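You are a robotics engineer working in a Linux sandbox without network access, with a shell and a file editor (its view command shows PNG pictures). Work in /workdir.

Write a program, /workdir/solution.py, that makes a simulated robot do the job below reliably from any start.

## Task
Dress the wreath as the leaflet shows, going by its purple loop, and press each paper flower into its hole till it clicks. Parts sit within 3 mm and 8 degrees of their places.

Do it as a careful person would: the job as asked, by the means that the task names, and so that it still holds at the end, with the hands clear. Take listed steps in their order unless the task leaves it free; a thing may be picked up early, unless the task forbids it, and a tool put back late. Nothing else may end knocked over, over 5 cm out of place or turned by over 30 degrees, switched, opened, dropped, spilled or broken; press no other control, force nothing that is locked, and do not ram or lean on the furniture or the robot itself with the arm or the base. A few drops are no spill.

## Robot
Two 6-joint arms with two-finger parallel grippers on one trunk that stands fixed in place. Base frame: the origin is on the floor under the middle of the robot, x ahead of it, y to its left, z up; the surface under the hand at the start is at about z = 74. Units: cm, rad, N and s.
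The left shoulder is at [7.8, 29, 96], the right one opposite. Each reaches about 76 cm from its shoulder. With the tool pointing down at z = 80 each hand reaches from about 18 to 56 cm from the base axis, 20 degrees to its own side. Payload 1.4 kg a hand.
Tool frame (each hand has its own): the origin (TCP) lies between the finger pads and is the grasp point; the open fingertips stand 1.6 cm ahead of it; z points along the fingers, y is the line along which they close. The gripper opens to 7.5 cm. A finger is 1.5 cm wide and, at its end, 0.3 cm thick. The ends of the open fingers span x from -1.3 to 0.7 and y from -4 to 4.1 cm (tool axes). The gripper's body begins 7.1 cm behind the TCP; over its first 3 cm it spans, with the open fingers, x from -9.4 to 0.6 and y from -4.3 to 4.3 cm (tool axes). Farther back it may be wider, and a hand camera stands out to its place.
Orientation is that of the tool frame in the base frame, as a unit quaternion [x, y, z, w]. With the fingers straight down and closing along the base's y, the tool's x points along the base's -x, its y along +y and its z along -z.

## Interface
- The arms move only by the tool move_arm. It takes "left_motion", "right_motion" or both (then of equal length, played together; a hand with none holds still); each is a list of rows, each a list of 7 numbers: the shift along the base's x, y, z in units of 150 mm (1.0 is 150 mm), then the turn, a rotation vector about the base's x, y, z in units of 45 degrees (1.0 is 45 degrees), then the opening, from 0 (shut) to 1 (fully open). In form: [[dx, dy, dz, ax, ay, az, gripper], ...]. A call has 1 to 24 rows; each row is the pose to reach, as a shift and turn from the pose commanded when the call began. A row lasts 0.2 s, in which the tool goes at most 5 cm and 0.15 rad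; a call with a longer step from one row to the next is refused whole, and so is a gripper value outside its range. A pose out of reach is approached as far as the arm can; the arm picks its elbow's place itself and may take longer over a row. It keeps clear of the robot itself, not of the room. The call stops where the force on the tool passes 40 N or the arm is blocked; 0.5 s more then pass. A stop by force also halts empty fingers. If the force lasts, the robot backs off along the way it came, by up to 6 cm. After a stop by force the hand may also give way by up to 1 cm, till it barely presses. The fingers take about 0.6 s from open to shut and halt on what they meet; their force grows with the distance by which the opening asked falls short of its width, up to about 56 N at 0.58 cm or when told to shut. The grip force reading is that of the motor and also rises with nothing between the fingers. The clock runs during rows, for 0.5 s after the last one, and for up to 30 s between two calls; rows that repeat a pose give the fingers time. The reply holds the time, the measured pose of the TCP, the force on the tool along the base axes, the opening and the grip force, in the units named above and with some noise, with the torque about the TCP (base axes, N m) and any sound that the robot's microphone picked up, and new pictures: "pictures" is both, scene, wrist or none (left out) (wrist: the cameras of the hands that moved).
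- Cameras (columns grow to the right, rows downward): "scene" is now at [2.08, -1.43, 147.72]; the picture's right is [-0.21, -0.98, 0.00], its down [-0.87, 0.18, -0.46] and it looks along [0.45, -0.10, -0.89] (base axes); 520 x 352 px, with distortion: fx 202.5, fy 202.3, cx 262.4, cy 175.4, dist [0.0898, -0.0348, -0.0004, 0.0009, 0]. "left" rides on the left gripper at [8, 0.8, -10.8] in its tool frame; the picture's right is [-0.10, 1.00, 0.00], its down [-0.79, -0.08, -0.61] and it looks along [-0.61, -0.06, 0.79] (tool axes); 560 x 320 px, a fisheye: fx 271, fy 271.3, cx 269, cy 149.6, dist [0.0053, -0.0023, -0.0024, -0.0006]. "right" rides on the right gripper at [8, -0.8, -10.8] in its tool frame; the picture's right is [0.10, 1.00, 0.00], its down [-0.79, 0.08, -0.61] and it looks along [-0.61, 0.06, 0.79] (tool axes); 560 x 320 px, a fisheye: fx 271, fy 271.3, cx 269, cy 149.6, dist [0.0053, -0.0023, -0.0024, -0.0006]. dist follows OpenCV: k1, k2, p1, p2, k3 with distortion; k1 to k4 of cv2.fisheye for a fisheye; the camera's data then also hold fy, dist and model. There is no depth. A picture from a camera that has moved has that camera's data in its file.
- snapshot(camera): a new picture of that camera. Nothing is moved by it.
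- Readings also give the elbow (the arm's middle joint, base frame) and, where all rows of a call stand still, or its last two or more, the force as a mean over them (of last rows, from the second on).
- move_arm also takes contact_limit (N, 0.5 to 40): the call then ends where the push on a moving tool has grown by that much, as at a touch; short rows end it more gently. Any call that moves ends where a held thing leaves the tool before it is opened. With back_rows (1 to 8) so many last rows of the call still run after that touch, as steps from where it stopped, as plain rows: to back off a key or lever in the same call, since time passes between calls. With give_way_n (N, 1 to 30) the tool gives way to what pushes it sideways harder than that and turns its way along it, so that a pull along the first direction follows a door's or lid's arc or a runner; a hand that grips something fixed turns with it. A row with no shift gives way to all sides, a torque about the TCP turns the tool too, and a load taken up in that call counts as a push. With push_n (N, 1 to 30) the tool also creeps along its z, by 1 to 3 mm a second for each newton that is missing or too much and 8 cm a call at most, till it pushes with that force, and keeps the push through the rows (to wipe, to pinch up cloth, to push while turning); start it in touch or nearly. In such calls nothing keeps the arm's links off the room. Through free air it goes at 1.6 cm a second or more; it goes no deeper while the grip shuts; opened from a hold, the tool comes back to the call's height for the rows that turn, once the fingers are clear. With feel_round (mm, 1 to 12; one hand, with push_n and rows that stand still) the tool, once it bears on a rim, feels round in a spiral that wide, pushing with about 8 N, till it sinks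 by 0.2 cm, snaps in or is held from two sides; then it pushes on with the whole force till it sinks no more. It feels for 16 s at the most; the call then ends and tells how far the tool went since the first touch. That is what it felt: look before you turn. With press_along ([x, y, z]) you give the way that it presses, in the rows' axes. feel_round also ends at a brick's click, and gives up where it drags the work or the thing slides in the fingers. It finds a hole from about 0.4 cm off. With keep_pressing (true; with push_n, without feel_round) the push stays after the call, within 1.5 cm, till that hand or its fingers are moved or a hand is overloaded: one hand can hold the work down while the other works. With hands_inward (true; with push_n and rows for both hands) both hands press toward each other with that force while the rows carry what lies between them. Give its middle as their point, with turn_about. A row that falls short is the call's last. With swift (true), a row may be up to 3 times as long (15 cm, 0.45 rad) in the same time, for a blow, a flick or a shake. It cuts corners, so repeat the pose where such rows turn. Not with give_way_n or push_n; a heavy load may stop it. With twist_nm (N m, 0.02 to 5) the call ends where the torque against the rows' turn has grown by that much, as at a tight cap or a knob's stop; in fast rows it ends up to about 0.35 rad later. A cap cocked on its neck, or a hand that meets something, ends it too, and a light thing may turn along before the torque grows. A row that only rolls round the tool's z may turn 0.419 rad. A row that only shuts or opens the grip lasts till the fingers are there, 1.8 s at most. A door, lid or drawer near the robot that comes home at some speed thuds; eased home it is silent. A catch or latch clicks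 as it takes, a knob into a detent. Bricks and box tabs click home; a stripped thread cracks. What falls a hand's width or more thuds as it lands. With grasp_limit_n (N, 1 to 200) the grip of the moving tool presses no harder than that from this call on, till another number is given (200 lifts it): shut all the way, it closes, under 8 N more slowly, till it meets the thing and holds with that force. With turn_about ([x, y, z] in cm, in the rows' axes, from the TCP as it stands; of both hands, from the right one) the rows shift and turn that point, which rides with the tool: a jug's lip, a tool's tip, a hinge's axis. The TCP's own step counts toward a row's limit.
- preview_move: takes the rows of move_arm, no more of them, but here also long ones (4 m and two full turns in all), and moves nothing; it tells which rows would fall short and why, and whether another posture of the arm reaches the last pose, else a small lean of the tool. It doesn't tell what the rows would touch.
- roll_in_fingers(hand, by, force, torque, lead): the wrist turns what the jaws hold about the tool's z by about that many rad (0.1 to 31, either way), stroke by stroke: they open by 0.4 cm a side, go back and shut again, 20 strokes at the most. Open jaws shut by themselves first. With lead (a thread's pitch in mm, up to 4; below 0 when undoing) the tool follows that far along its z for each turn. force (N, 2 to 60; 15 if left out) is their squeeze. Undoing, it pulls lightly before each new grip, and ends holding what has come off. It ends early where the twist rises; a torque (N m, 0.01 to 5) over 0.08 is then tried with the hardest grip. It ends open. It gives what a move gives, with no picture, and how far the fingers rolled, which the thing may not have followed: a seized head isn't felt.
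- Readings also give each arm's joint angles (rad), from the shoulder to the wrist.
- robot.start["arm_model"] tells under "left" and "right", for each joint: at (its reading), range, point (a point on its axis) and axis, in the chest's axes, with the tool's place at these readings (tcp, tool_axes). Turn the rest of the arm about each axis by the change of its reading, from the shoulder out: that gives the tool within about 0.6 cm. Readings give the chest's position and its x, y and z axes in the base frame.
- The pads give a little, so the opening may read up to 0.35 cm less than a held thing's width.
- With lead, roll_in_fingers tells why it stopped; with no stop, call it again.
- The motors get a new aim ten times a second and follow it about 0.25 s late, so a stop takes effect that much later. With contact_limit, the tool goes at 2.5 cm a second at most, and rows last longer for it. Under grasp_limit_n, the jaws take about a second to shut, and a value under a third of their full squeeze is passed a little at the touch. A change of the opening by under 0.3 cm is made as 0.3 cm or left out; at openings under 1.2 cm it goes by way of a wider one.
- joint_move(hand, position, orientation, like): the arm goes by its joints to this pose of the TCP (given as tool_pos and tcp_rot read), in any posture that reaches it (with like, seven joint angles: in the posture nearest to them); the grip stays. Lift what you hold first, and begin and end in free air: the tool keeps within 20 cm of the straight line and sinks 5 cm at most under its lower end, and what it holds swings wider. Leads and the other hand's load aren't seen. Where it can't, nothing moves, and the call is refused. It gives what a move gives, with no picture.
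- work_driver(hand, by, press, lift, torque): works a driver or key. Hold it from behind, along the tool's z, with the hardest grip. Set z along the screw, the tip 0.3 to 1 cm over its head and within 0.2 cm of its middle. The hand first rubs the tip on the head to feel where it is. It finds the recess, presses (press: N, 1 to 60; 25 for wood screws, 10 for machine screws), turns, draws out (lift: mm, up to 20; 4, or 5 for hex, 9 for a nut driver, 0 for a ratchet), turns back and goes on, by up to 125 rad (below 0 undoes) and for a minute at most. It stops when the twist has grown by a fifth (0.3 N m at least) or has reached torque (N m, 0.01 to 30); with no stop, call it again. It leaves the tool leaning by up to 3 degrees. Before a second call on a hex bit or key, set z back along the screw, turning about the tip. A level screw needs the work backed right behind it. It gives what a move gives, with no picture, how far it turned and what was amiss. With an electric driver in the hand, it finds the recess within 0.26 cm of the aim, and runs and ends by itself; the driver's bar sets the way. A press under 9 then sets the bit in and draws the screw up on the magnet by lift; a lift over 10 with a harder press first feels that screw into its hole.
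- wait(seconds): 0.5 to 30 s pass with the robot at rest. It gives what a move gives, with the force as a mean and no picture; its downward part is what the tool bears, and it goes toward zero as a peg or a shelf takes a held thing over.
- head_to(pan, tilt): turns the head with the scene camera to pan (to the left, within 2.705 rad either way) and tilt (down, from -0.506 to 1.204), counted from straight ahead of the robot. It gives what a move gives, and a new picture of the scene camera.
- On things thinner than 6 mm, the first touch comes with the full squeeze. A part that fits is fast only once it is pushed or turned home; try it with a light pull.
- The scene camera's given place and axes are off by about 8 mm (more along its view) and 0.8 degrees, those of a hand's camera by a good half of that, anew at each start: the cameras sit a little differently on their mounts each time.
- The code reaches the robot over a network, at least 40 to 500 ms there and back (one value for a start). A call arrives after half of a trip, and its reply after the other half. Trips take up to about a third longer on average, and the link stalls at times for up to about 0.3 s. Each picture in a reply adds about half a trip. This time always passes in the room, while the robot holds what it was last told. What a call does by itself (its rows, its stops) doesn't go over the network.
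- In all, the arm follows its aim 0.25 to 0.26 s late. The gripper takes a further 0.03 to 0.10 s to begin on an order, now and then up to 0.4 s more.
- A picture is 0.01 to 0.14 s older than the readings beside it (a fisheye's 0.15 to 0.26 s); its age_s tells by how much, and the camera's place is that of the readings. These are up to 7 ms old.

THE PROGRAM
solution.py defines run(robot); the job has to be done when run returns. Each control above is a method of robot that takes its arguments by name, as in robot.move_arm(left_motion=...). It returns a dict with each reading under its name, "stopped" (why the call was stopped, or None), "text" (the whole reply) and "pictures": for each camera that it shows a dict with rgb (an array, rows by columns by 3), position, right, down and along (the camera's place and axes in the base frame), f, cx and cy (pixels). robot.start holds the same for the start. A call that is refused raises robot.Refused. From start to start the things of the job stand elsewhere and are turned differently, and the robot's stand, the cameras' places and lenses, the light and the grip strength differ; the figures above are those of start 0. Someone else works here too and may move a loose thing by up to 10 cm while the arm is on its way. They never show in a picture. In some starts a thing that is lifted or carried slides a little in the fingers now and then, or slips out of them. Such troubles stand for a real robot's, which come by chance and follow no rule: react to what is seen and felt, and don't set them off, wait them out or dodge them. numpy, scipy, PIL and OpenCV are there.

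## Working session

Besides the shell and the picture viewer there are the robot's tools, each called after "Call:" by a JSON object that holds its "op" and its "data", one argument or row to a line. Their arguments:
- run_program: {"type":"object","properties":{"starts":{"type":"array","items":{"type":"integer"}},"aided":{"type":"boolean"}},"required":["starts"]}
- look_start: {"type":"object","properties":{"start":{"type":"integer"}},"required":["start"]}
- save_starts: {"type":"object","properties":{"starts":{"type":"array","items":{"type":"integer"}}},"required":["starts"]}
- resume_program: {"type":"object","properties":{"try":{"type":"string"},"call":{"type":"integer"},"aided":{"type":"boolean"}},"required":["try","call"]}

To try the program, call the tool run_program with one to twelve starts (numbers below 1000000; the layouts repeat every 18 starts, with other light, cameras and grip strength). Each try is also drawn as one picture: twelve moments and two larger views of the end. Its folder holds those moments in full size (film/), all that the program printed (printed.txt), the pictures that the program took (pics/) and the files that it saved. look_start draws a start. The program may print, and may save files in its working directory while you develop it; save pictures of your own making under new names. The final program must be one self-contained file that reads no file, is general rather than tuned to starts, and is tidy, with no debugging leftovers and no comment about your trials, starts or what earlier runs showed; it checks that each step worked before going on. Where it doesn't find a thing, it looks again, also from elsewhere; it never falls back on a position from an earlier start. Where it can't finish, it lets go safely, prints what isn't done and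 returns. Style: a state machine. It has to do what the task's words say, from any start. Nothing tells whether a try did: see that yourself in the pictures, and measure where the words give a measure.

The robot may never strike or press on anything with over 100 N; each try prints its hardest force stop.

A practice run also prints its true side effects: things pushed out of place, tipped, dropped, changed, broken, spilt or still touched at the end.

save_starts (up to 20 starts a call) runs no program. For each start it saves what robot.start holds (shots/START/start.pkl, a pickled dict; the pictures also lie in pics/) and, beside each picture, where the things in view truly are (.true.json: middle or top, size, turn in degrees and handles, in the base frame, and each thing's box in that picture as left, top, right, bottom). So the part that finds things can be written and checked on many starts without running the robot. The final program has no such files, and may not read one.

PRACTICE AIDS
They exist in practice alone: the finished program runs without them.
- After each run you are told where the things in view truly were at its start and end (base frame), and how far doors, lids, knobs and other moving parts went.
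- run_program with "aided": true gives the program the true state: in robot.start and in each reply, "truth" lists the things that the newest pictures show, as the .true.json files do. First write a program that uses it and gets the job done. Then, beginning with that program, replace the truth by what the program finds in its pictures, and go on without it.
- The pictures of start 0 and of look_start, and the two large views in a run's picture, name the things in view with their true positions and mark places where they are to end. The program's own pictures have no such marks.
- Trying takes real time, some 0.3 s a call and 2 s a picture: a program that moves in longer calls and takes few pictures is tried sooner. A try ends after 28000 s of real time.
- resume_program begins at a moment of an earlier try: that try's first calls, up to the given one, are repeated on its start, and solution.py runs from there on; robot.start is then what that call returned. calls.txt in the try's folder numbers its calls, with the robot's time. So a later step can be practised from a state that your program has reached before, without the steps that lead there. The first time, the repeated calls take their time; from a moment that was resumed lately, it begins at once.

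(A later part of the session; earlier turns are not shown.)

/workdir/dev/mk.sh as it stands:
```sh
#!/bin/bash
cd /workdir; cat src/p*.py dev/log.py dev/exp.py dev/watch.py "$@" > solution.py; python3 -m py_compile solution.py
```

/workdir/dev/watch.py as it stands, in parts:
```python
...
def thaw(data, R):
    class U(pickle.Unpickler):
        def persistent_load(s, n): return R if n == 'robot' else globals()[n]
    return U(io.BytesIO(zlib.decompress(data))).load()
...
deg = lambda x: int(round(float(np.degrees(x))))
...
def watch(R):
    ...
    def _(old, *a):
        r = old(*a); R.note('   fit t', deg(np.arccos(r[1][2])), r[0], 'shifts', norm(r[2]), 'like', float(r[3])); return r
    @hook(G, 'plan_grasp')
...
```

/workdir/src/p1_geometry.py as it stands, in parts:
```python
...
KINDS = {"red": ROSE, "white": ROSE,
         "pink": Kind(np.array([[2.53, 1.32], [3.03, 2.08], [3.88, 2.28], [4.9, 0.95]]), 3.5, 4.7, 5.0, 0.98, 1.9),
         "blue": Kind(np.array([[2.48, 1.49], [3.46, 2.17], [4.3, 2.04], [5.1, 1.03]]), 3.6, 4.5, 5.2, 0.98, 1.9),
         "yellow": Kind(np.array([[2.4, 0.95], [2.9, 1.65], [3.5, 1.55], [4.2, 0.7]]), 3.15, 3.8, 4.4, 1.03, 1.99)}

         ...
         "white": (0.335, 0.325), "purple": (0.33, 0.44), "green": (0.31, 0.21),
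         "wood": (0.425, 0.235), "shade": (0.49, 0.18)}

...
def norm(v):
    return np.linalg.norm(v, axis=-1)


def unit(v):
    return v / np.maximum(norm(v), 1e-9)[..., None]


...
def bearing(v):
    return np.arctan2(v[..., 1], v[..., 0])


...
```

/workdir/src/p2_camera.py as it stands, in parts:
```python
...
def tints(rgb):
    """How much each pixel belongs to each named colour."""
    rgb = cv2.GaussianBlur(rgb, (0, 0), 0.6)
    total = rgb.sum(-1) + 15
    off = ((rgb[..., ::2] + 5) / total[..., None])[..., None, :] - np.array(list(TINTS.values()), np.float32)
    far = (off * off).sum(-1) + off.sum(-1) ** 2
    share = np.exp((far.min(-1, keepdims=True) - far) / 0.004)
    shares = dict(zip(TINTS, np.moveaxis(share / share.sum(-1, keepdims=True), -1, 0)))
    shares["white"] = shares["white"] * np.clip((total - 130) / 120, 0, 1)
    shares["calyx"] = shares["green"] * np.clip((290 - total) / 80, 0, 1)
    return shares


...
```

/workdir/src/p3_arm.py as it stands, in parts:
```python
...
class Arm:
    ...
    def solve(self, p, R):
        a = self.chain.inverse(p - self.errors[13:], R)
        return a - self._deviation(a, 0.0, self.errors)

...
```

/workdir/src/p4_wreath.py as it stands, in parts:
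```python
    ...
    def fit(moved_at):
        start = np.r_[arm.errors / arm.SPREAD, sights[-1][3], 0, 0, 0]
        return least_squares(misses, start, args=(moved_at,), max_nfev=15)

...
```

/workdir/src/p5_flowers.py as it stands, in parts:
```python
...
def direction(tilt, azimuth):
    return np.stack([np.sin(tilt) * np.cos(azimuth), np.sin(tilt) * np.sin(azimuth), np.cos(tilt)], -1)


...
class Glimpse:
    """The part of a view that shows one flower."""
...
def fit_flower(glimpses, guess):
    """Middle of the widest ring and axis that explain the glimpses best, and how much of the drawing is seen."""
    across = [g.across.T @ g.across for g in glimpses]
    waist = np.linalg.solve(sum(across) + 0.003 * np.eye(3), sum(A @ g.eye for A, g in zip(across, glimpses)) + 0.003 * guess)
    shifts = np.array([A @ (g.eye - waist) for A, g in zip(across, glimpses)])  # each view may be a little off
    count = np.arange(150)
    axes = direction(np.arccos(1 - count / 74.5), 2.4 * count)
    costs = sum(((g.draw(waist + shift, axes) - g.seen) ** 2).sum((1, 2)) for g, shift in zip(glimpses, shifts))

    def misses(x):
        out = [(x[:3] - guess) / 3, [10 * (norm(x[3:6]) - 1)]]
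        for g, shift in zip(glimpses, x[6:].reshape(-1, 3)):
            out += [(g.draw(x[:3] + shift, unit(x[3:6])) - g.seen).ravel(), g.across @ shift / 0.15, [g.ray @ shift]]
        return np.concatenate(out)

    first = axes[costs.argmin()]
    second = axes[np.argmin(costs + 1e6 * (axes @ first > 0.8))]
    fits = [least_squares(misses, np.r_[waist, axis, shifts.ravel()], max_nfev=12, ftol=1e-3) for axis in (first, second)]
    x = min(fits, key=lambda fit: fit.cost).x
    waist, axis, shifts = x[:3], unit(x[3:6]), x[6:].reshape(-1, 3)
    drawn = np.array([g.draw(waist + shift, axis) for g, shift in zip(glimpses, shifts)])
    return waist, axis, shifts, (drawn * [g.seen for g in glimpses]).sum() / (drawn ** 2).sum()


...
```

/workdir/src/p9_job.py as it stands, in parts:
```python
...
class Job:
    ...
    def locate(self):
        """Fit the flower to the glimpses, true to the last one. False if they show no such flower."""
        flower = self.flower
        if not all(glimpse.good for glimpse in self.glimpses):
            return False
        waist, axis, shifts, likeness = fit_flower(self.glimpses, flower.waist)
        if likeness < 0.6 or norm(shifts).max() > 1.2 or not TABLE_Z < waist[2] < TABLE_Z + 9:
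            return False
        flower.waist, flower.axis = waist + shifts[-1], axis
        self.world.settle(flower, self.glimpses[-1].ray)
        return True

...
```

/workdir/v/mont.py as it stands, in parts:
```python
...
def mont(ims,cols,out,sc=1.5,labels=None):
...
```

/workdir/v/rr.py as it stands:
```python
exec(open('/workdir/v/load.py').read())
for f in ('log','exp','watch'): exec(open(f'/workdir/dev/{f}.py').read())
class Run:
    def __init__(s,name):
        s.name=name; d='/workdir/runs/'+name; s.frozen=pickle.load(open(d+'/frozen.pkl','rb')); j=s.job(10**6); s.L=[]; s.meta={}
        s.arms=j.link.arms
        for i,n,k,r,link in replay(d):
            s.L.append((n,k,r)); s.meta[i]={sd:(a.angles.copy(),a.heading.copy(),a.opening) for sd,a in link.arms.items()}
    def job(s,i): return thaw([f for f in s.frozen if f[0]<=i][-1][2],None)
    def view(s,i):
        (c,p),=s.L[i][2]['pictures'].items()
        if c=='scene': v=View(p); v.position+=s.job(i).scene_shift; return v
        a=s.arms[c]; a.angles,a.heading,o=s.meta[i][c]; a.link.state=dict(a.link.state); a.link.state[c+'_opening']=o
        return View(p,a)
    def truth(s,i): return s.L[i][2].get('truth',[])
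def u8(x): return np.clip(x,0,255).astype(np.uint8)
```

```bash
cd /workdir; python3 - <<'E'
import re
def sub(f,a,b,n=1):
    s=open(f).read(); assert s.count(a)>=1,(f,a); open(f,'w').write(s.replace(a,b))
sub('src/p1_geometry.py','''"wood": (0.425, 0.235), "shade": (0.49, 0.18)}''','''"straw": (0.425, 0.17), "wood": (0.425, 0.235), "shade": (0.49, 0.18)}''')
sub('src/p1_geometry.py','3.15, 3.8, 4.4, 1.03, 1.99)','3.15, 3.8, 4.4, 0.91, 1.99)')
sub('src/p2_camera.py','''    shares["calyx"] = shares["green"] * np.clip((290 - total) / 80, 0, 1)
''','''    dark = np.clip((290 - total) / 80, 0, 1)
    shares["calyx"] = shares["green"] * dark
    shares["yellow"] = shares["yellow"] + shares["straw"] * (1 - dark)
''')
sub('src/p5_flowers.py','''    across = [g.across.T @ g.across for g in glimpses]
    waist = np.linalg.solve(sum(across) + 0.003 * np.eye(3), sum(A @ g.eye for A, g in zip(across, glimpses)) + 0.003 * guess)
    shifts = np.array([A @ (g.eye - waist) for A, g in zip(across, glimpses)])  # each view may be a little off
    count = np.arange(150)
    axes = direction(np.arccos(1 - count / 74.5), 2.4 * count)
    costs = sum(((g.draw(waist + shift, axes) - g.seen) ** 2).sum((1, 2)) for g, shift in zip(glimpses, shifts))

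    def misses(x):
        out = [(x[:3] - guess) / 3, [10 * (norm(x[3:6]) - 1)]]
        for g, shift in zip(glimpses, x[6:].reshape(-1, 3)):
            out += [(g.draw(x[:3] + shift, unit(x[3:6])) - g.seen).ravel(), g.across @ shift / 0.15, [g.ray @ shift]]
        return np.concatenate(out)

    first = axes[costs.argmin()]
    second = axes[np.argmin(costs + 1e6 * (axes @ first > 0.8))]
    fits = [least_squares(misses, np.r_[waist, axis, shifts.ravel()], max_nfev=12, ftol=1e-3) for axis in (first, second)]
    x = min(fits, key=lambda fit: fit.cost).x
    waist, axis, shifts = x[:3], unit(x[3:6]), x[6:].reshape(-1, 3)
    drawn = np.array([g.draw(waist + shift, axis) for g, shift in zip(glimpses, shifts)])
    return waist, axis, shifts, (drawn * [g.seen for g in glimpses]).sum() / (drawn ** 2).sum()
''','''    across = np.vstack([g.across for g in glimpses])
    sights = np.concatenate([g.across @ g.eye for g in glimpses])
    waist = np.linalg.solve(across.T @ across + 0.003 * np.eye(3), sights @ across + 0.003 * guess)
    slips = sights - across @ waist  # each view may be a little off
    seen = np.array([g.seen for g in glimpses])

    def draw(waist, axis, slips):
        return np.stack([g.draw(waist + slip @ g.across, axis) for g, slip in zip(glimpses, slips.reshape(-1, 2))], -3)

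    def misses(x):
        return np.r_[(draw(x[:3], unit(x[3:6]), x[6:]) - seen).ravel(), (x[:3] - guess) / 3, 10 * (norm(x[3:6]) - 1), x[6:] / 0.15]

    count = np.arange(150)
    axes = direction(np.arccos(1 - count / 74.5), 2.4 * count)
    costs = ((draw(waist, axes, slips) - seen) ** 2).sum((1, 2, 3))
    first = axes[costs.argmin()]
    second = axes[np.argmin(costs + 1e6 * (axes @ first > 0.8))]
    fits = [least_squares(misses, np.r_[waist, axis, slips], max_nfev=12, ftol=1e-3) for axis in (first, second)]
    x = min(fits, key=lambda fit: fit.cost).x
    drawn = draw(x[:3], unit(x[3:6]), x[6:])
    return x[:3], unit(x[3:6]), x[-2:] @ across[-2:], (drawn * seen).sum() / (drawn ** 2).sum()
''')
sub('src/p5_flowers.py','''"""Middle of the widest ring and axis that explain the glimpses best, and how much of the drawing is seen."""''','''"""The waist and axis that explain the glimpses best, how far the last one is off, and how much of the drawing is seen."""''')
sub('src/p9_job.py','''        waist, axis, shifts, likeness = fit_flower(self.glimpses, flower.waist)
        if likeness < 0.6 or norm(shifts).max() > 1.2 or''','''        waist, axis, slip, likeness = fit_flower(self.glimpses, flower.waist)
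        if likeness < 0.6 or norm(slip) > 1.2 or''')
sub('src/p9_job.py','waist + shifts[-1], axis','waist + slip, axis')
sub('dev/watch.py',"'shifts', norm(r[2])","'slip', r[2]")
E
cat > v/f1.py <<'E'
# flower fit on logged inspections
exec(open('/workdir/v/rr.py').read())
def inspections(name):
    r=Run(name); out=[]; pics=[i for i,e in enumerate(r.L) if e[0]=='snapshot' and e[1]['camera']!='scene']
    for n,(i,st,_) in enumerate(r.frozen[:-1]):
        if st!='inspect': continue
        j=thaw(r.frozen[n][2],None); idx=[k for k in pics if i<k<=r.frozen[n+1][0]]
        if len(idx)<2: continue
        if n+3<len(r.frozen) and r.frozen[n+2][1]=='take': idx+=[k for k in pics if r.frozen[n+2][0]<k<=r.frozen[n+3][0]][:1]
        T=[t for t in r.truth(idx[0]) if 'head' in t['name']]; t=min(T,key=lambda t:norm(np.array(t['centre'])-j.flower.waist))
        if norm(np.array(t['centre'])-j.flower.waist)<5: out.append((name,idx,j.flower.colour,j.flower.waist,t,[r.view(k) for k in idx]))
    return out
if __name__=='__main__':
  D=sum([inspections(n) for n in sys.argv[1:]],[]); ims=[];lab=[]
  for name,idx,col,g0,t,vs in D:
    G=[Glimpse(v,col,g0) for v in vs]; c,u,sh,q=fit_flower(G,g0); mid=c+(t['size'][2]/2-KINDS[col].waist)*u
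    print(name[-7:],idx,f'{col:6}',t['tilt'],'->',deg(np.arccos(u[2])),'err',mid-t['centre'],'q %.2f'%q,'slip',sh)
    if col=='yellow':
      for g in G:
        d=g.draw(c+g.across.T@g.across@sh*(g is G[-1]),u); ims.append(u8(np.dstack([d[0],np.maximum(g.seen[1],.5*d[1]),g.seen[0]]).reshape(33,33,3)*255)); lab.append(f"{t['tilt']}")
  mont(ims,10,'/workdir/v/a.png',4,lab)
E
python3 v/f1.py 013_start0 013_start3 013_start7 013_start13
```

```text
_start0 [46, 48, 51] red    63 -> 60 err [-0.71 -0.24 -0.01] q 1.01 slip [ 0.11  0.03 -0.01]
_start0 [139, 141, 144] yellow 0 -> 18 err [-0.06  0.58  0.39] q 0.94 slip [-0.03  0.02  0.05]
_start0 [155, 157, 159] yellow 0 -> 15 err [-0.05  0.47  0.41] q 0.93 slip [-0.03 -0.01  0.03]
_start0 [164, 166, 168] blue   0 -> 6 err [-0.39 -0.43  0.01] q 1.02 slip [-0.02 -0.02 -0.01]
_start0 [216, 218, 220] red    102 -> 101 err [-0.14 -0.63 -0.38] q 0.96 slip [ 0.16 -0.16  0.03]
_start0 [230, 232, 234] red    103 -> 103 err [-0.19 -0.6  -0.28] q 0.95 slip [ 0.2  -0.12  0.04]
_start3 [46, 48, 50] pink   0 -> 6 err [-0.04 -0.22  0.13] q 0.99 slip [-0.   -0.03 -0.04]
_start3 [140, 142, 144] red    63 -> 55 err [-0.23 -0.12 -0.31] q 1.00 slip [0.05 0.   0.01]
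_start3 [184, 186, 188] white  63 -> 59 err [-0.3  -0.33 -0.25] q 1.01 slip [ 0.08 -0.05  0.  ]
_start7 [46, 48, 50] red    63 -> 62 err [-0.44  0.34  0.15] q 0.98 slip [ 0.04 -0.05 -0.  ]
_start7 [154, 156] yellow 4 -> 8 err [ 0.2  -0.06 -0.12] q 0.94 slip [-0.04  0.08  0.  ]
_start7 [160, 162, 164] yellow 4 -> 12 err [ 0.16 -0.1   0.  ] q 0.95 slip [ 0.01 -0.03 -0.01]
_start7 [173, 175, 177] yellow 114 -> 104 err [ 0.1  -0.11  0.01] q 0.93 slip [ 0.08 -0.05  0.07]
_start7 [190, 192, 194] yellow 52 -> 36 err [-0.13 -0.18  0.15] q 0.96 slip [-0.07  0.02 -0.01]
_start7 [198, 200, 202] yellow 52 -> 39 err [-0.09 -0.18  0.11] q 0.95 slip [-0.05  0.15 -0.01]
start13 [50, 52, 54] yellow 114 -> 98 err [-0.22 -0.22 -0.01] q 1.00 slip [ 0.02 -0.02  0.01]
start13 [68, 70, 72] yellow 52 -> 41 err [-0.24 -0.16 -0.14] q 0.96 slip [ 0.06  0.03 -0.01]
start13 [159, 161, 163] red    63 -> 58 err [-0.19 -0.33 -0.27] q 1.01 slip [-0.03  0.   -0.  ]
start13 [263, 265, 267] yellow 0 -> 11 err [-0.07 -0.21 -0.31] q 0.97 slip [-0.01 -0.01 -0.01]
```

View /workdir/v/a.png

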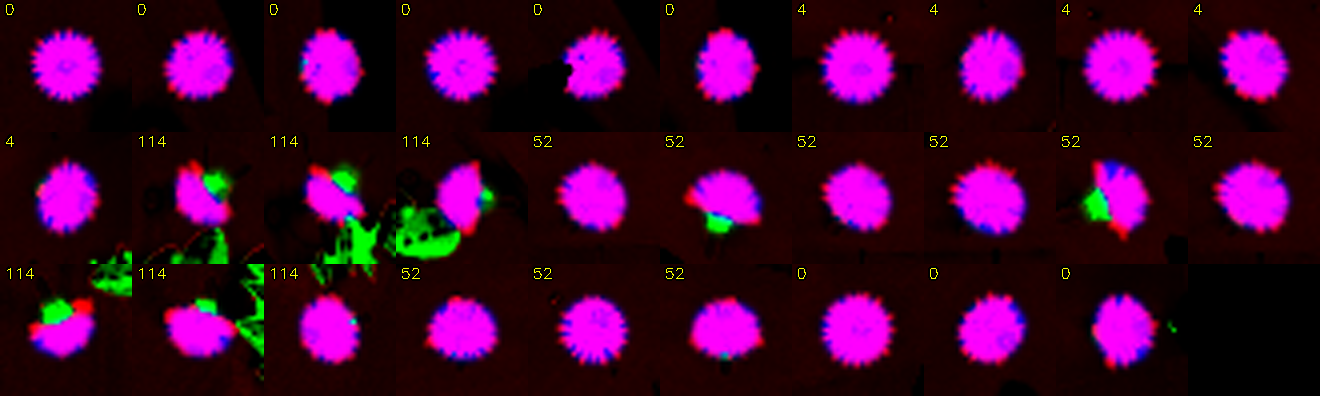

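```bash
cd /workdir; cat > /tmp/t.py <<'E'
exec(open('/workdir/v/f1.py').read().split("\nif __name__")[0])
D=sum([inspections('013_start%d'%n) for n in (0,3,7,13)],[])
for cols in (('yellow',),('red','white')):
    S=[]
    for name,idx,col,g0,t,vs in D:
        if col in cols:
            G=[Glimpse(v,col,g0) for v in vs]; c,u,sh,q=fit_flower(G,g0); S.append((G,t,np.r_[c,bearing(u),np.zeros(2*len(G))]))
    K=KINDS[cols[0]]; P=K.bloom.copy()
    def mis(P,G,t,x):
        out=[x[4:]/.15,[(x[2]+(t['size'][2]/2-K.waist)*np.cos(np.radians(t['tilt']))-t['centre'][2])/.3]]
        for g,s in zip(G,x[4:].reshape(-1,2)):
            g.kind=K._replace(bloom=P); out.append((g.draw(x[:3]+s@g.across,direction(np.radians(t['tilt']),x[3]))-g.seen).ravel())
        return np.concatenate(out)
    from scipy.sparse import lil_matrix
    ofs=np.cumsum([8]+[len(x) for _,_,x in S])
    def allm(z): return np.concatenate([mis(z[:8].reshape(4,2),G,t,z[a:b]) for (G,t,_),a,b in zip(S,ofs,ofs[1:])]+[(z[:8]-P.ravel())*2])
    z0=np.concatenate([P.ravel()]+[x for _,_,x in S]); f=least_squares(allm,z0,max_nfev=12); print(cols,(allm(z0)**2).sum()/2,f.cost,f.x[:8].reshape(4,2).round(2).tolist())
    for c in cols: KINDS[c]=K._replace(bloom=f.x[:8].reshape(4,2))
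    for name,idx,col,g0,t,vs in D:
        if col in cols:
            G=[Glimpse(v,col,g0) for v in vs]; c,u,sh,q=fit_flower(G,g0); mid=c+(t['size'][2]/2-KINDS[col].waist)*u
            print(name[-7:],idx,f'{col:6}',t['tilt'],'->',deg(np.arccos(u[2])),'err',mid-t['centre'],'q %.2f'%q,'slip',sh)
E
time python3 /tmp/t.py
```

```text
('yellow',) 496.0826756398801 372.04790475371703 [[2.32, 1.57], [2.5, 1.72], [3.35, 1.46], [4.15, 0.76]]
_start0 [139, 141, 144] yellow 0 -> 2 err [0.14 0.46 0.53] q 0.93 slip [-0.03  0.01  0.05]
_start0 [155, 157, 159] yellow 0 -> 5 err [0.11 0.35 0.54] q 0.93 slip [-0.05 -0.04  0.03]
_start7 [154, 156] yellow 4 -> 10 err [ 0.14 -0.06 -0.06] q 0.94 slip [-0.03  0.1   0.01]
_start7 [160, 162, 164] yellow 4 -> 6 err [ 0.   -0.09  0.15] q 0.93 slip [-0.01  0.02  0.01]
_start7 [173, 175, 177] yellow 114 -> 111 err [ 0.06 -0.06 -0.01] q 0.94 slip [ 0.04 -0.03  0.04]
_start7 [190, 192, 194] yellow 52 -> 50 err [-0.05 -0.14  0.33] q 0.97 slip [-0.05  0.   -0.  ]
_start7 [198, 200, 202] yellow 52 -> 46 err [-0.03 -0.31  0.  ] q 0.96 slip [-0.04  0.14 -0.01]
start13 [50, 52, 54] yellow 114 -> 111 err [-0.24 -0.19 -0.04] q 1.01 slip [-0.01  0.01 -0.  ]
start13 [68, 70, 72] yellow 52 -> 56 err [-0.19 -0.2   0.07] q 0.96 slip [ 0.03  0.04 -0.  ]
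start13 [263, 265, 267] yellow 0 -> 4 err [-0.17 -0.27 -0.18] q 0.95 slip [-0.01 -0.05 -0.  ]
('red', 'white') 198.3528717056999 127.54089112986033 [[2.24, 0.94], [3.33, 1.72], [3.92, 1.75], [4.53, 0.72]]
_start0 [46, 48, 51] red    63 -> 64 err [-0.66 -0.12  0.31] q 1.02 slip [ 0.13  0.01 -0.01]
_start0 [216, 218, 220] red    102 -> 99 err [-0.2  -0.61 -0.28] q 0.97 slip [ 0.12 -0.14  0.02]
_start0 [230, 232, 234] red    103 -> 101 err [-0.26 -0.6  -0.21] q 0.96 slip [ 0.15 -0.11  0.03]
_start3 [140, 142, 144] red    63 -> 57 err [-0.3   0.03  0.03] q 1.03 slip [ 0.07 -0.    0.02]
_start3 [184, 186, 188] white  63 -> 59 err [-0.27 -0.39 -0.04] q 1.03 slip [ 0.07 -0.1   0.  ]
_start7 [46, 48, 50] red    63 -> 63 err [-0.31  0.31  0.42] q 1.01 slip [ 0.03 -0.02 -0.  ]
start13 [159, 161, 163] red    63 -> 61 err [-0.29 -0.23  0.03] q 1.03 slip [-0.    0.01 -0.  ]
real	1m11.424s
user	1m32.846s
sys	0m3.149s
```

```bash
cd /workdir; ls; wc -l src/*; cat src/p1_geometry.py src/p2_camera.py
```

```text
__pycache__
dev
pics
runs
shots
solution.py
src
start0
v
  200 src/p1_geometry.py
  123 src/p2_camera.py
  187 src/p3_arm.py
   91 src/p4_wreath.py
  112 src/p5_flowers.py
  156 src/p6_survey.py
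  212 src/p7_world.py
  235 src/p8_plan.py
  370 src/p9_job.py
 1686 total
import functools
import itertools
import re
from collections import namedtuple
from dataclasses import dataclass

import numpy as np
import cv2
from scipy.optimize import least_squares
from scipy.spatial.transform import Rotation

SIDES = ("left", "right")
UP = np.array([0.0, 0.0, 1.0])
RANDOM = np.random.default_rng(0)

# Sizes of the work, in cm.
TABLE_Z = 74.0
RING_TOP = TABLE_Z + 1.9
RING_RADIUS = 10.8
HOLES = 15
EYELET_WIDTH = 1.3
PEG = 1.4
BOARD_TOP = TABLE_Z + 2.2
BOARD_HALF = np.array([13.5, 6.0])
BOARD_PITCH = 7.5

# Profiles are rows of height over the peg's tip and radius.
PEG_PROFILE = np.array([[0, 0.12], [0.15, 0.21], [0.35, 0.27], [1.0, 0.27]])
COLLAR_PROFILE = np.array([[PEG, 0.58], [1.7, 0.6]])
CALYX_PROFILE = np.array([[PEG, 0.45], [2.4, 0.93]])

# A kind of flower: its bloom as seen, the height and width of the bloom's widest ring, its whole height,
# and the tilts at which it lies on its peg and on its side.
Kind = namedtuple("Kind", "bloom waist width height lying sideways")
ROSE = Kind(np.array([[2.46, 1.05], [3.46, 1.75], [3.96, 1.75], [4.6, 1.1]]), 3.6, 3.8, 4.7, 1.1, 1.76)
KINDS = {"red": ROSE, "white": ROSE,
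         "pink": Kind(np.array([[2.53, 1.32], [3.03, 2.08], [3.88, 2.28], [4.9, 0.95]]), 3.5, 4.7, 5.0, 0.98, 1.9),
         "blue": Kind(np.array([[2.48, 1.49], [3.46, 2.17], [4.3, 2.04], [5.1, 1.03]]), 3.6, 4.5, 5.2, 0.98, 1.9),
         "yellow": Kind(np.array([[2.4, 0.95], [2.9, 1.65], [3.5, 1.55], [4.2, 0.7]]), 3.15, 3.8, 4.4, 0.91, 1.99)}

# Colours as their shares of red and blue, once the table's wood has been brought to WOOD.
WOOD = np.array([153.0, 125.0, 86.0])
TINTS = {"pink": (0.45, 0.33), "blue": (0.22, 0.45), "yellow": (0.50, 0.08), "red": (0.63, 0.20),
         "white": (0.335, 0.325), "purple": (0.33, 0.44), "green": (0.31, 0.21),
         "straw": (0.425, 0.17), "wood": (0.425, 0.235), "shade": (0.49, 0.18)}

FINGERTIPS = np.array([[0.3, -3.9, 1.65], [0.3, 3.9, 1.65]])  # in the tool frame, fully open


# ---------------------------------------------------------------- geometry

def rot(axis, angle):
    """Rotation matrices about a coordinate axis (0, 1 or 2)."""
    angle = np.asarray(angle, float)
    i, j = (axis + 1) % 3, (axis + 2) % 3
    R = np.zeros(angle.shape + (3, 3))
    R[..., axis, axis] = 1
    R[..., i, i] = R[..., j, j] = np.cos(angle)
    R[..., j, i] = np.sin(angle)
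    R[..., i, j] = -np.sin(angle)
    return R


def turn(vector):
    return Rotation.from_rotvec(vector).as_matrix()


def apply(R, v):
    return (R @ np.asarray(v, float)[..., None])[..., 0]


def norm(v):
    return np.linalg.norm(v, axis=-1)


def unit(v):
    return v / np.maximum(norm(v), 1e-9)[..., None]


def wrap(angle):
    return (angle + np.pi) % (2 * np.pi) - np.pi


def bearing(v):
    return np.arctan2(v[..., 1], v[..., 0])


def grid(*axes):
    return [a.ravel() for a in np.meshgrid(*axes, indexing="ij")]


def lifted(xy, z):
    return np.concatenate([xy, np.broadcast_to(np.asarray(z, float)[..., None], xy.shape[:-1] + (1,))], -1)


def placed(pose, xy):
    """Points of a flat thing, for poses given as x, y and yaw."""
    return pose[..., None, :2] + xy @ rot(2, -pose[..., 2])[..., :2, :2]


def circle(radii, count):
    radius, angle = grid(radii, np.arange(count) * 2 * np.pi / count)
    return np.c_[radius * np.cos(angle), radius * np.sin(angle)]


def search(cost, low, high, count=1500):
    """The cheapest parameters between two bounds, and their cost. The cost takes a row for each candidate."""
    low, high = np.array(low, float), np.array(high, float)
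    x = RANDOM.uniform(low, high, (count, len(low)))
    for spread, kept in ((0.08, 30), (0.04, 15), (0.015, 8), (0.005, 4), (0.002, 2)):
        best = x[np.argsort(cost(x))[:kept]]
        x = np.repeat(best, 40, 0)
        x = np.vstack([best, np.clip(x + spread * (high - low) * RANDOM.normal(size=x.shape), low, high)])
    costs = cost(x)
    return x[costs.argmin()], costs.min()


def stance(heading, lean):
    """Tool axes with a level closing line. The fingers lean toward the heading; the camera trails."""
    return rot(2, heading) @ rot(1, np.pi - np.asarray(lean))


def hand_parts(opening):
    """Corners of the two fingers and of the palm, in the tool frame."""
    finger = np.array([[0.8, 0, 1.7], [0.8, 0.3, 1.7], [-0.5, 0, 1.7], [-0.5, 0.3, 1.7], [0.8, 1.7, -4], [0.8, 1.9, -7],
                       [0.8, 0, -7], [-7, 0, -5.5], [-7, 1.7, -5.5]]) + [0, opening / 2, 0]
    return [finger, finger * [1, -1, 1], np.stack(grid([-9.4, 0.8], [-5.5, 0, 5.5], [-11, -6.1]), -1)]


class Chain:
    """Closed-form kinematics of one arm, for arrays of poses.

    The six angles are: heading, shoulder, elbow and wrist pitch, wrist swing, roll."""

    USED = [0, 1, 3, 4, 5, 6]

    def __init__(self, start, side):
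        model = start["arm_model"][side]
        chest, axes = np.array(start["chest position"]), np.array(start["chest axes"]).T
        point = np.array(model["point"])[self.USED] @ axes.T + chest
        axis = np.array(model["axis"])[self.USED] @ axes.T
        R = Rotation.from_matrix(axes @ np.array(model["tool_axes"]).T).as_matrix()
        wrist = point[5] + axis[5] * ((point[4] - point[5]) @ axis[5])
        self.base = np.r_[point[0, :2], point[1, 2]]
        self.offset = norm(point[1] - self.base)
        self.tool = R.T @ (axes @ np.array(model["tcp"]) + chest - wrist)
        heading = bearing(wrist - self.base)
        plane = rot(2, heading)
        links = np.diff(np.vstack([point[1:4], wrist]), axis=0) @ plane
        self.lengths = np.hypot(links[:, 0], links[:, 2])
        upper, fore, _ = np.arctan2(links[:, 0], links[:, 2])
        pitch, swing, roll = self._wrist_angles(plane.T @ R)
        at = np.array([heading, upper, fore - upper, pitch - fore, swing, roll])
        own_axes = np.array([UP] + [plane[:, 1]] * 3 + [(plane @ rot(1, pitch))[:, 0], R[:, 2]])
        self.sign = np.sign((own_axes * axis).sum(1))
        self.zero = at - self.sign * np.array(model["at"])[self.USED]
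        self.limits = np.sort(np.array(model["range"])[self.USED] * self.sign[:, None] + self.zero[:, None])
        self.limits[2, 0] = 0.15  # a straight elbow is singular

    @staticmethod
    def _wrist_angles(M):
        return (np.arctan2(M[..., 0, 2], M[..., 2, 2]) % (2 * np.pi),
                -np.arcsin(np.clip(M[..., 1, 2], -1, 1)), np.arctan2(M[..., 1, 0], M[..., 1, 1]))

    def angles(self, readings):
        return np.array(readings)[self.USED] * self.sign + self.zero

    def joints(self, a):
        """Places of the elbow, the wrist's pitch joint and the wrist's centre."""
        pitch = np.cumsum(a[..., 1:4], -1)
        r = self.offset + np.cumsum(self.lengths * np.sin(pitch), -1)
        z = np.cumsum(self.lengths * np.cos(pitch), -1)
        return self.base + np.stack([r * np.cos(a[..., :1]), r * np.sin(a[..., :1]), z], -1)

    def forward(self, a):
        R = rot(2, a[..., 0]) @ rot(1, a[..., 1:4].sum(-1)) @ rot(0, a[..., 4]) @ rot(2, a[..., 5])
        return self.joints(a)[..., 2, :] + R @ self.tool, R

    def inverse(self, p, R):
        w = p - R @ self.tool - self.base
        heading = bearing(w)
        pitch, swing, roll = self._wrist_angles(rot(2, -heading) @ R)
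        l1, l2, l3 = self.lengths
        r = norm(w[..., :2]) - self.offset - l3 * np.sin(pitch)
        z = w[..., 2] - l3 * np.cos(pitch)
        elbow = np.arccos(np.clip((r * r + z * z - l1 * l1 - l2 * l2) / (2 * l1 * l2), -1, 1))
        upper = np.arctan2(r, z) - np.arctan2(l2 * np.sin(elbow), l1 + l2 * np.cos(elbow))
        return np.stack([heading, upper, elbow, pitch - upper - elbow, swing, roll], -1)

    def room(self, a):
        """Angle left to the nearest joint limit; negative out of reach."""
        return np.minimum(a - self.limits[:, 0], self.limits[:, 1] - a).min(-1)

    def load(self, a):
        """Rough gravity torques (N m) on the joints."""
        s = np.sin(np.cumsum(a[..., 1:4], -1))
        wrist = 1.1 * s[..., 2] + 0.5 * s[..., 2] * np.cos(a[..., 4])
        elbow = wrist + 4.8 * s[..., 1]
        none = np.zeros_like(wrist)
        return np.stack([none, elbow + 8.1 * s[..., 0], elbow, wrist, none, none], -1)


# ---------------------------------------------------------------- pictures

def balance(rgb):
    """Scale the channels so that the table's wood has one colour in every picture."""
    sample = rgb[::3, ::3].reshape(-1, 3) + 0.5
    red, blue = sample[:, 0] / sample[:, 1], sample[:, 2] / sample[:, 1]
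    wood = (red > 1.08) & (red < 1.6) & (blue > 0.48) & (blue < 0.8) & (sample[:, 1] > 40)
    if wood.sum() < 200:
        return rgb.astype(np.float32)
    seen = np.array([np.median(red[wood]), 1, np.median(blue[wood])]) * np.median(sample[wood, 1])
    return (rgb * WOOD / seen).astype(np.float32)


def tints(rgb):
    """How much each pixel belongs to each named colour."""
    rgb = cv2.GaussianBlur(rgb, (0, 0), 0.6)
    total = rgb.sum(-1) + 15
    off = ((rgb[..., ::2] + 5) / total[..., None])[..., None, :] - np.array(list(TINTS.values()), np.float32)
    far = (off * off).sum(-1) + off.sum(-1) ** 2
    share = np.exp((far.min(-1, keepdims=True) - far) / 0.004)
    shares = dict(zip(TINTS, np.moveaxis(share / share.sum(-1, keepdims=True), -1, 0)))
    shares["white"] = shares["white"] * np.clip((total - 130) / 120, 0, 1)
    dark = np.clip((290 - total) / 80, 0, 1)
    shares["calyx"] = shares["green"] * dark
    shares["yellow"] = shares["yellow"] + shares["straw"] * (1 - dark)
    return shares


def sample(image, pixels):
    flat = pixels.reshape(-1, pixels.shape[-2], 2).astype(np.float32)
    return cv2.remap(image, flat, None, cv2.INTER_LINEAR).reshape(pixels.shape[:-1] + image.shape[2:])


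class View:
    """A picture with its lens and the best known pose of its camera."""

    def __init__(self, picture, arm=None):
        self.rgb = balance(picture["rgb"])
        self.focal = np.array([picture["f"], picture["fy"]])
        self.centre = np.array([picture["cx"], picture["cy"]])
        self.dist = np.array(picture["dist"])
        self.fisheye = picture["model"] == "fisheye"
        self.position = np.array(picture["position"], float)
        self.axes = np.array([picture["right"], picture["down"], picture["along"]], float).T
        self.arm = arm
        if arm:
            self.angles, self.heading, self.opening = arm.angles, arm.heading.copy(), arm.opening
            self.place()

    def place(self):
        self.position, self.axes = self.arm.camera(self.angles, self.heading)

    def tints(self):
        return tints(self.rgb)

    def clear(self):
        """1 where the picture shows the room, 0 where the camera's own hand may be."""
        mask = np.ones(self.rgb.shape[:2], np.float32)
        if self.arm:
            place, axes = self.arm.camera_mount()
            for part in hand_parts(self.opening):
                hull = cv2.convexHull(self.pixels((part - place) @ axes).astype(np.int32))
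                cv2.fillConvexPoly(mask, hull, 0)
        return cv2.erode(mask, np.ones((7, 7)))

    def _distort(self, xy):
        r2, k = (xy * xy).sum(-1, keepdims=True), self.dist
        if self.fisheye:
            return xy * (1 + r2 * (k[0] + r2 * (k[1] + r2 * (k[2] + r2 * k[3]))))
        return xy * (1 + r2 * (k[0] + r2 * k[1])) + 2 * xy * (xy @ k[[3, 2]])[..., None] + r2 * k[[3, 2]]

    def pixels(self, v):
        """Pixels of points given in the camera's axes."""
        if self.fisheye:
            r = np.maximum(norm(v[..., :2]), 1e-9)
            xy = v[..., :2] * (np.minimum(np.arctan2(r, v[..., 2]), 1.6) / r)[..., None]
        else:
            xy = np.clip(v[..., :2] / np.maximum(v[..., 2:], 1e-3), -1.5, 1.5)
        return self._distort(xy) * self.focal + self.centre

    def project(self, points):
        return self.pixels((points - self.position) @ self.axes)

    def rays(self, pixels):
        """Unit rays through pixels, in the base frame."""
        seen = (np.asarray(pixels, float) - self.centre) / self.focal
        xy = seen.copy()
        for _ in range(8):
            xy += seen - self._distort(xy)
        r = norm(xy)[..., None]
        v = np.concatenate([xy * np.sinc(r / np.pi), np.cos(r)] if self.fisheye else [xy, np.ones_like(r)], -1)
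        return unit(v) @ self.axes.T

    def on_level(self, pixels, z):
        d = self.rays(pixels)
        return self.position + d * (z - self.position[2]) / np.minimum(d[..., 2:], -0.02)

    def inside(self, pixels, margin=0):
        size = np.array(self.rgb.shape[1::-1])
        return ((pixels >= margin) & (pixels < size - 1 - margin)).all(-1)


def find_eyelets(view):
    """Pixels of the round brass islands in the wreath's green."""
    zoom = 3
    r, g, b = cv2.split(cv2.resize(cv2.GaussianBlur(view.rgb, (0, 0), 0.5), None, fx=zoom, fy=zoom, interpolation=cv2.INTER_CUBIC))
    green = (g - r > 0.05 * (g + r + 10)) & (g > 1.15 * b)
    count, labels, stats, centres = cv2.connectedComponentsWithStats((~green).astype(np.uint8), connectivity=4)
    found = []
    for i in range(1, count):
        x, y, w, h, area = stats[i]
        if not 60 < area < 9000 or min(w, h) < 5 or min(x, y) == 0 or x + w == r.shape[1] or y + h == r.shape[0]:
            continue
        spread = np.sqrt(np.linalg.eigvalsh(np.cov(np.nonzero(labels[y:y + h, x:x + w] == i))))
        pixel = (centres[i] - 1) / zoom
        width = 4 * spread[1] / zoom / view.focal[0] * norm(view.on_level(pixel, RING_TOP) - view.position)
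        if area > 0.95 * 4 * np.pi * spread.prod() and 0.75 < width / EYELET_WIDTH < 1.35:
            found.append(pixel)
    return np.array(found).reshape(-1, 2)
```

```bash
cd /workdir; cat src/p3_arm.py
```

```text
# ---------------------------------------------------------------- arms

class Arm:
    """One arm: calibrated kinematics, and motions that allow for the joints' friction."""

    SAG = np.radians([0, 0.04, 0.25, 0.4, 0, 0])  # per N m
    PLAY = np.radians([0.12, 0.03, 0, 0, 0.1, 0.09])
    # Spread of what calibration finds: joint zeros, camera shift, camera turn, elbow sag, shift of the whole arm.
    SPREAD = np.r_[0.01, 0.007, 0.012, 0.05, 0.04, 0.04, [0.5] * 3, [0.01] * 3, 0.0012, [2.0] * 3]
    STIFFNESS = np.array([80, 80, 80, 10, 10, 10.0])  # N m per rad
    FULL_OPENING = 7.5

    def __init__(self, link, side):
        self.link, self.side = link, side
        self.chain = Chain(link.state, side)
        self.sense = 1 if side == "left" else -1
        self.errors = np.zeros(len(self.SPREAD))
        self.heading = np.zeros(6)  # the way in which each joint last moved
        self.landing = np.array([0, 0, 0, 0.017, 0.013, 0])  # how far short of their command the wrist joints stop
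        self.failures = []  # angles at which something went wrong
        self.angles = self.command = self.chain.angles(self.reading("joint angles"))
        self.grip = min(1.0, self.opening / self.FULL_OPENING)
        p, R = self.chain.forward(self.angles)
        view = View(link.state["pictures"][side])
        self.mount = R.T @ (view.position - p), Rotation.from_matrix(R.T @ view.axes).as_matrix()

    def reading(self, name):
        return self.link.state[f"{self.side}_{name}"]

    @property
    def opening(self):
        return self.reading("opening")

    def update(self):
        angles = self.chain.angles(self.reading("joint angles"))
        self.heading += np.clip((angles - self.angles) / 0.003, -2, 2) * (np.abs(angles - self.angles) > 0.0015)
        self.heading, self.angles = np.clip(self.heading, -1, 1), angles

    # True poses from read angles, and back.

    def _deviation(self, a, heading, errors):
        sag = self.SAG + np.array([0, 0, errors[12], 0, 0, 0])
        return errors[:6] + sag * (self.chain.load(a) - [0, 8, 5, 0, 0, 0]) - self.PLAY * heading

    def pose(self, a=None, heading=0.0, errors=None):
        if a is None:
            a, heading = self.angles, self.heading
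        errors = self.errors if errors is None else errors
        p, R = self.chain.forward(a + self._deviation(a, heading, errors))
        return p + errors[13:], R

    def solve(self, p, R):
        a = self.chain.inverse(p - self.errors[13:], R)
        return a - self._deviation(a, 0.0, self.errors)

    def camera_mount(self, errors=None):
        errors = self.errors if errors is None else errors
        return self.mount[0] + errors[6:9], turn(errors[9:12]) @ self.mount[1]

    def camera(self, a, heading=0.0, errors=None):
        p, R = self.pose(a, heading, errors)
        place, axes = self.camera_mount(errors)
        return p + R @ place, R @ axes

    # Motions.

    def _lead(self, a, way):
        """How far the command has to be ahead of joints that move this way."""
        load = self.chain.load(a)[1]
        friction = np.array([0.006, 0.005 + 0.0022 * abs(load), 0.017, 0.015, 0.014, 0.012])
        return friction * way - [0, 0.0007 * load - 0.003, 0.004, 0, 0, 0]

    def send(self, commands, rest=0, **options):
        """Play commanded joint angles as rows. False where the robot cut the motion short."""
        rows = [self.command]
        for a in commands:
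            a = np.clip(a, self.chain.limits[:, 0] + 0.01, self.chain.limits[:, 1] - 0.01)
            p, R = self.chain.forward(np.linspace(rows[-1], a, 9))
            size = max(norm(np.diff(p, axis=0)).max() / 4.6,
                       Rotation.from_matrix(R[1:] @ R[:-1].transpose(0, 2, 1)).magnitude().max() / 0.14)
            rows.extend(np.linspace(rows[-1], a, max(1, int(np.ceil(8 * size))) + 1)[1:])
        rows = np.array(rows[1:] + rows[-1:] * rest)
        for part in np.array_split(rows, -(-len(rows) // 24)):
            p0, R0 = self.chain.forward(self.command)
            p, R = self.chain.forward(part)
            motion = np.c_[(p - p0) / 15, Rotation.from_matrix(R @ R0.T).as_rotvec() / (np.pi / 4),
                           np.full(len(p), self.grip)]
            reply = self.link.call("move_arm", **{f"{self.side}_motion": motion.tolist()}, **options)
            self.command = part[-1]
            if reply["stopped"] or "out of reach" in reply["text"]:
                self.resume()
                return False
        return True

    def resume(self):
        """Give the robot an absolute pose, so that the commanded one is known again."""
        p, R = self.chain.forward(self.angles)
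        self.command = self.angles
        try:
            self.link.call("joint_move", hand=self.side, position=p.tolist(),
                           orientation=Rotation.from_matrix(R).as_quat().tolist())
        except self.link.robot.Refused:
            pass

    def follow(self, path, rest=0, **options):
        """Lead the joints through these angles, one row each."""
        path = np.vstack([self.angles, path])
        way, commands = np.zeros(6), []
        for i in range(1, len(path)):
            ahead = path[min(i + 2, len(path) - 1)] - path[max(0, min(i - 1, len(path) - 4))]
            way = np.where(np.abs(ahead) > 0.001, np.sign(ahead), way)
            if i == 1:
                commands.append(path[0] + self._lead(path[0], way))
            commands.append(path[i] + self._lead(path[i], way))
        return self.send(commands, rest, **options)

    def go(self, a, via=(), rest=0):
        """Through joint space, at full speed but for the last bit."""
        last = a - (via[-1] if len(via) else self.angles)
        return self.follow([*via, a - last * min(0.3, 0.03 / max(np.abs(last).max(), 1e-6)), a], rest)

    def line(self, p, R=None, step=1.0, rest=0, **options):
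        """Move the tool along a straight line, by this much a row."""
        p0, R0 = self.pose(self.angles)
        R = R0 if R is None else R
        swing = Rotation.from_matrix(R @ R0.T).as_rotvec()
        t = np.linspace(0, 1, 2 + int(max(norm(p - p0), 20 * norm(swing)) / step))[1:, None]
        path = self.solve(p0 + t * (p - p0), turn(t * swing) @ R0)
        return self.chain.room(path).min() > -0.05 and self.follow(path, rest, **options)

    def jacobian(self, point):
        """How a point of the tool moves with each joint, in cm per rad."""
        p, R = self.pose()
        moved = self.pose(self.angles + 1e-4 * np.eye(6), self.heading)
        return (moved[0] + moved[1] @ point - p - R @ point).T / 1e-4

    def land(self, change, tolerance, tries=7):
        """Turn the two wrist joints exactly. They stick, so each try backs off and comes in anew."""
        goal = self.angles + change - self.PLAY * (self.heading - 1)
        bias = self.landing
        for _ in range(tries):
            off = np.abs(goal - self.angles) > tolerance
            off[[0, 1, 2, 5]] = False
            if not off.any():
                break
            rest = self.angles + self._lead(self.angles, 0)
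            aim = np.where(off, goal + bias, rest)
            self.send([aim - 0.05 * off, aim - 0.05 * off, aim - 0.02 * off, aim - 0.008 * off, aim], rest=1)
            bias += 0.4 * off * np.clip(goal - self.angles, -0.008, 0.008)
        return goal - self.angles

    def dip(self, angle):
        """Turn the shoulder alone."""
        way = np.eye(6)[1]
        return self.send(self.angles + self._lead(self.angles, way) + np.outer(np.linspace(0, angle, 5), way), rest=2)

    def press(self, point, forces, rest=0):
        """Command the joints so far ahead that a point of the tool, which cannot move, pushes with these forces."""
        J = self.jacobian(point) / 100
        return self.send([self.angles + force @ J / self.STIFFNESS for force in forces], rest)

    def set_grip(self, opening, rest=3, **options):
        self.grip = float(np.clip(opening / self.FULL_OPENING, 0, 1))
        return self.send([self.command], rest, **options)

    def look(self):
        return View(self.link.call("snapshot", camera=self.side)["pictures"][self.side], self)


class Link:
    """The robot's controls, with its latest readings and what it has heard."""

    def __init__(self, robot):
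        self.robot, self.state = robot, robot.start
        self.clicks = 0
        self.arms = {side: Arm(self, side) for side in SIDES}

    def call(self, control, **arguments):
        reply = getattr(self.robot, control)(**arguments)
        if "clock" in reply:
            self.state = reply
            self.clicks += bool(re.search(r"heard:.*(snap|click)", reply["text"]))
            for arm in self.arms.values():
                arm.update()
        return reply
```

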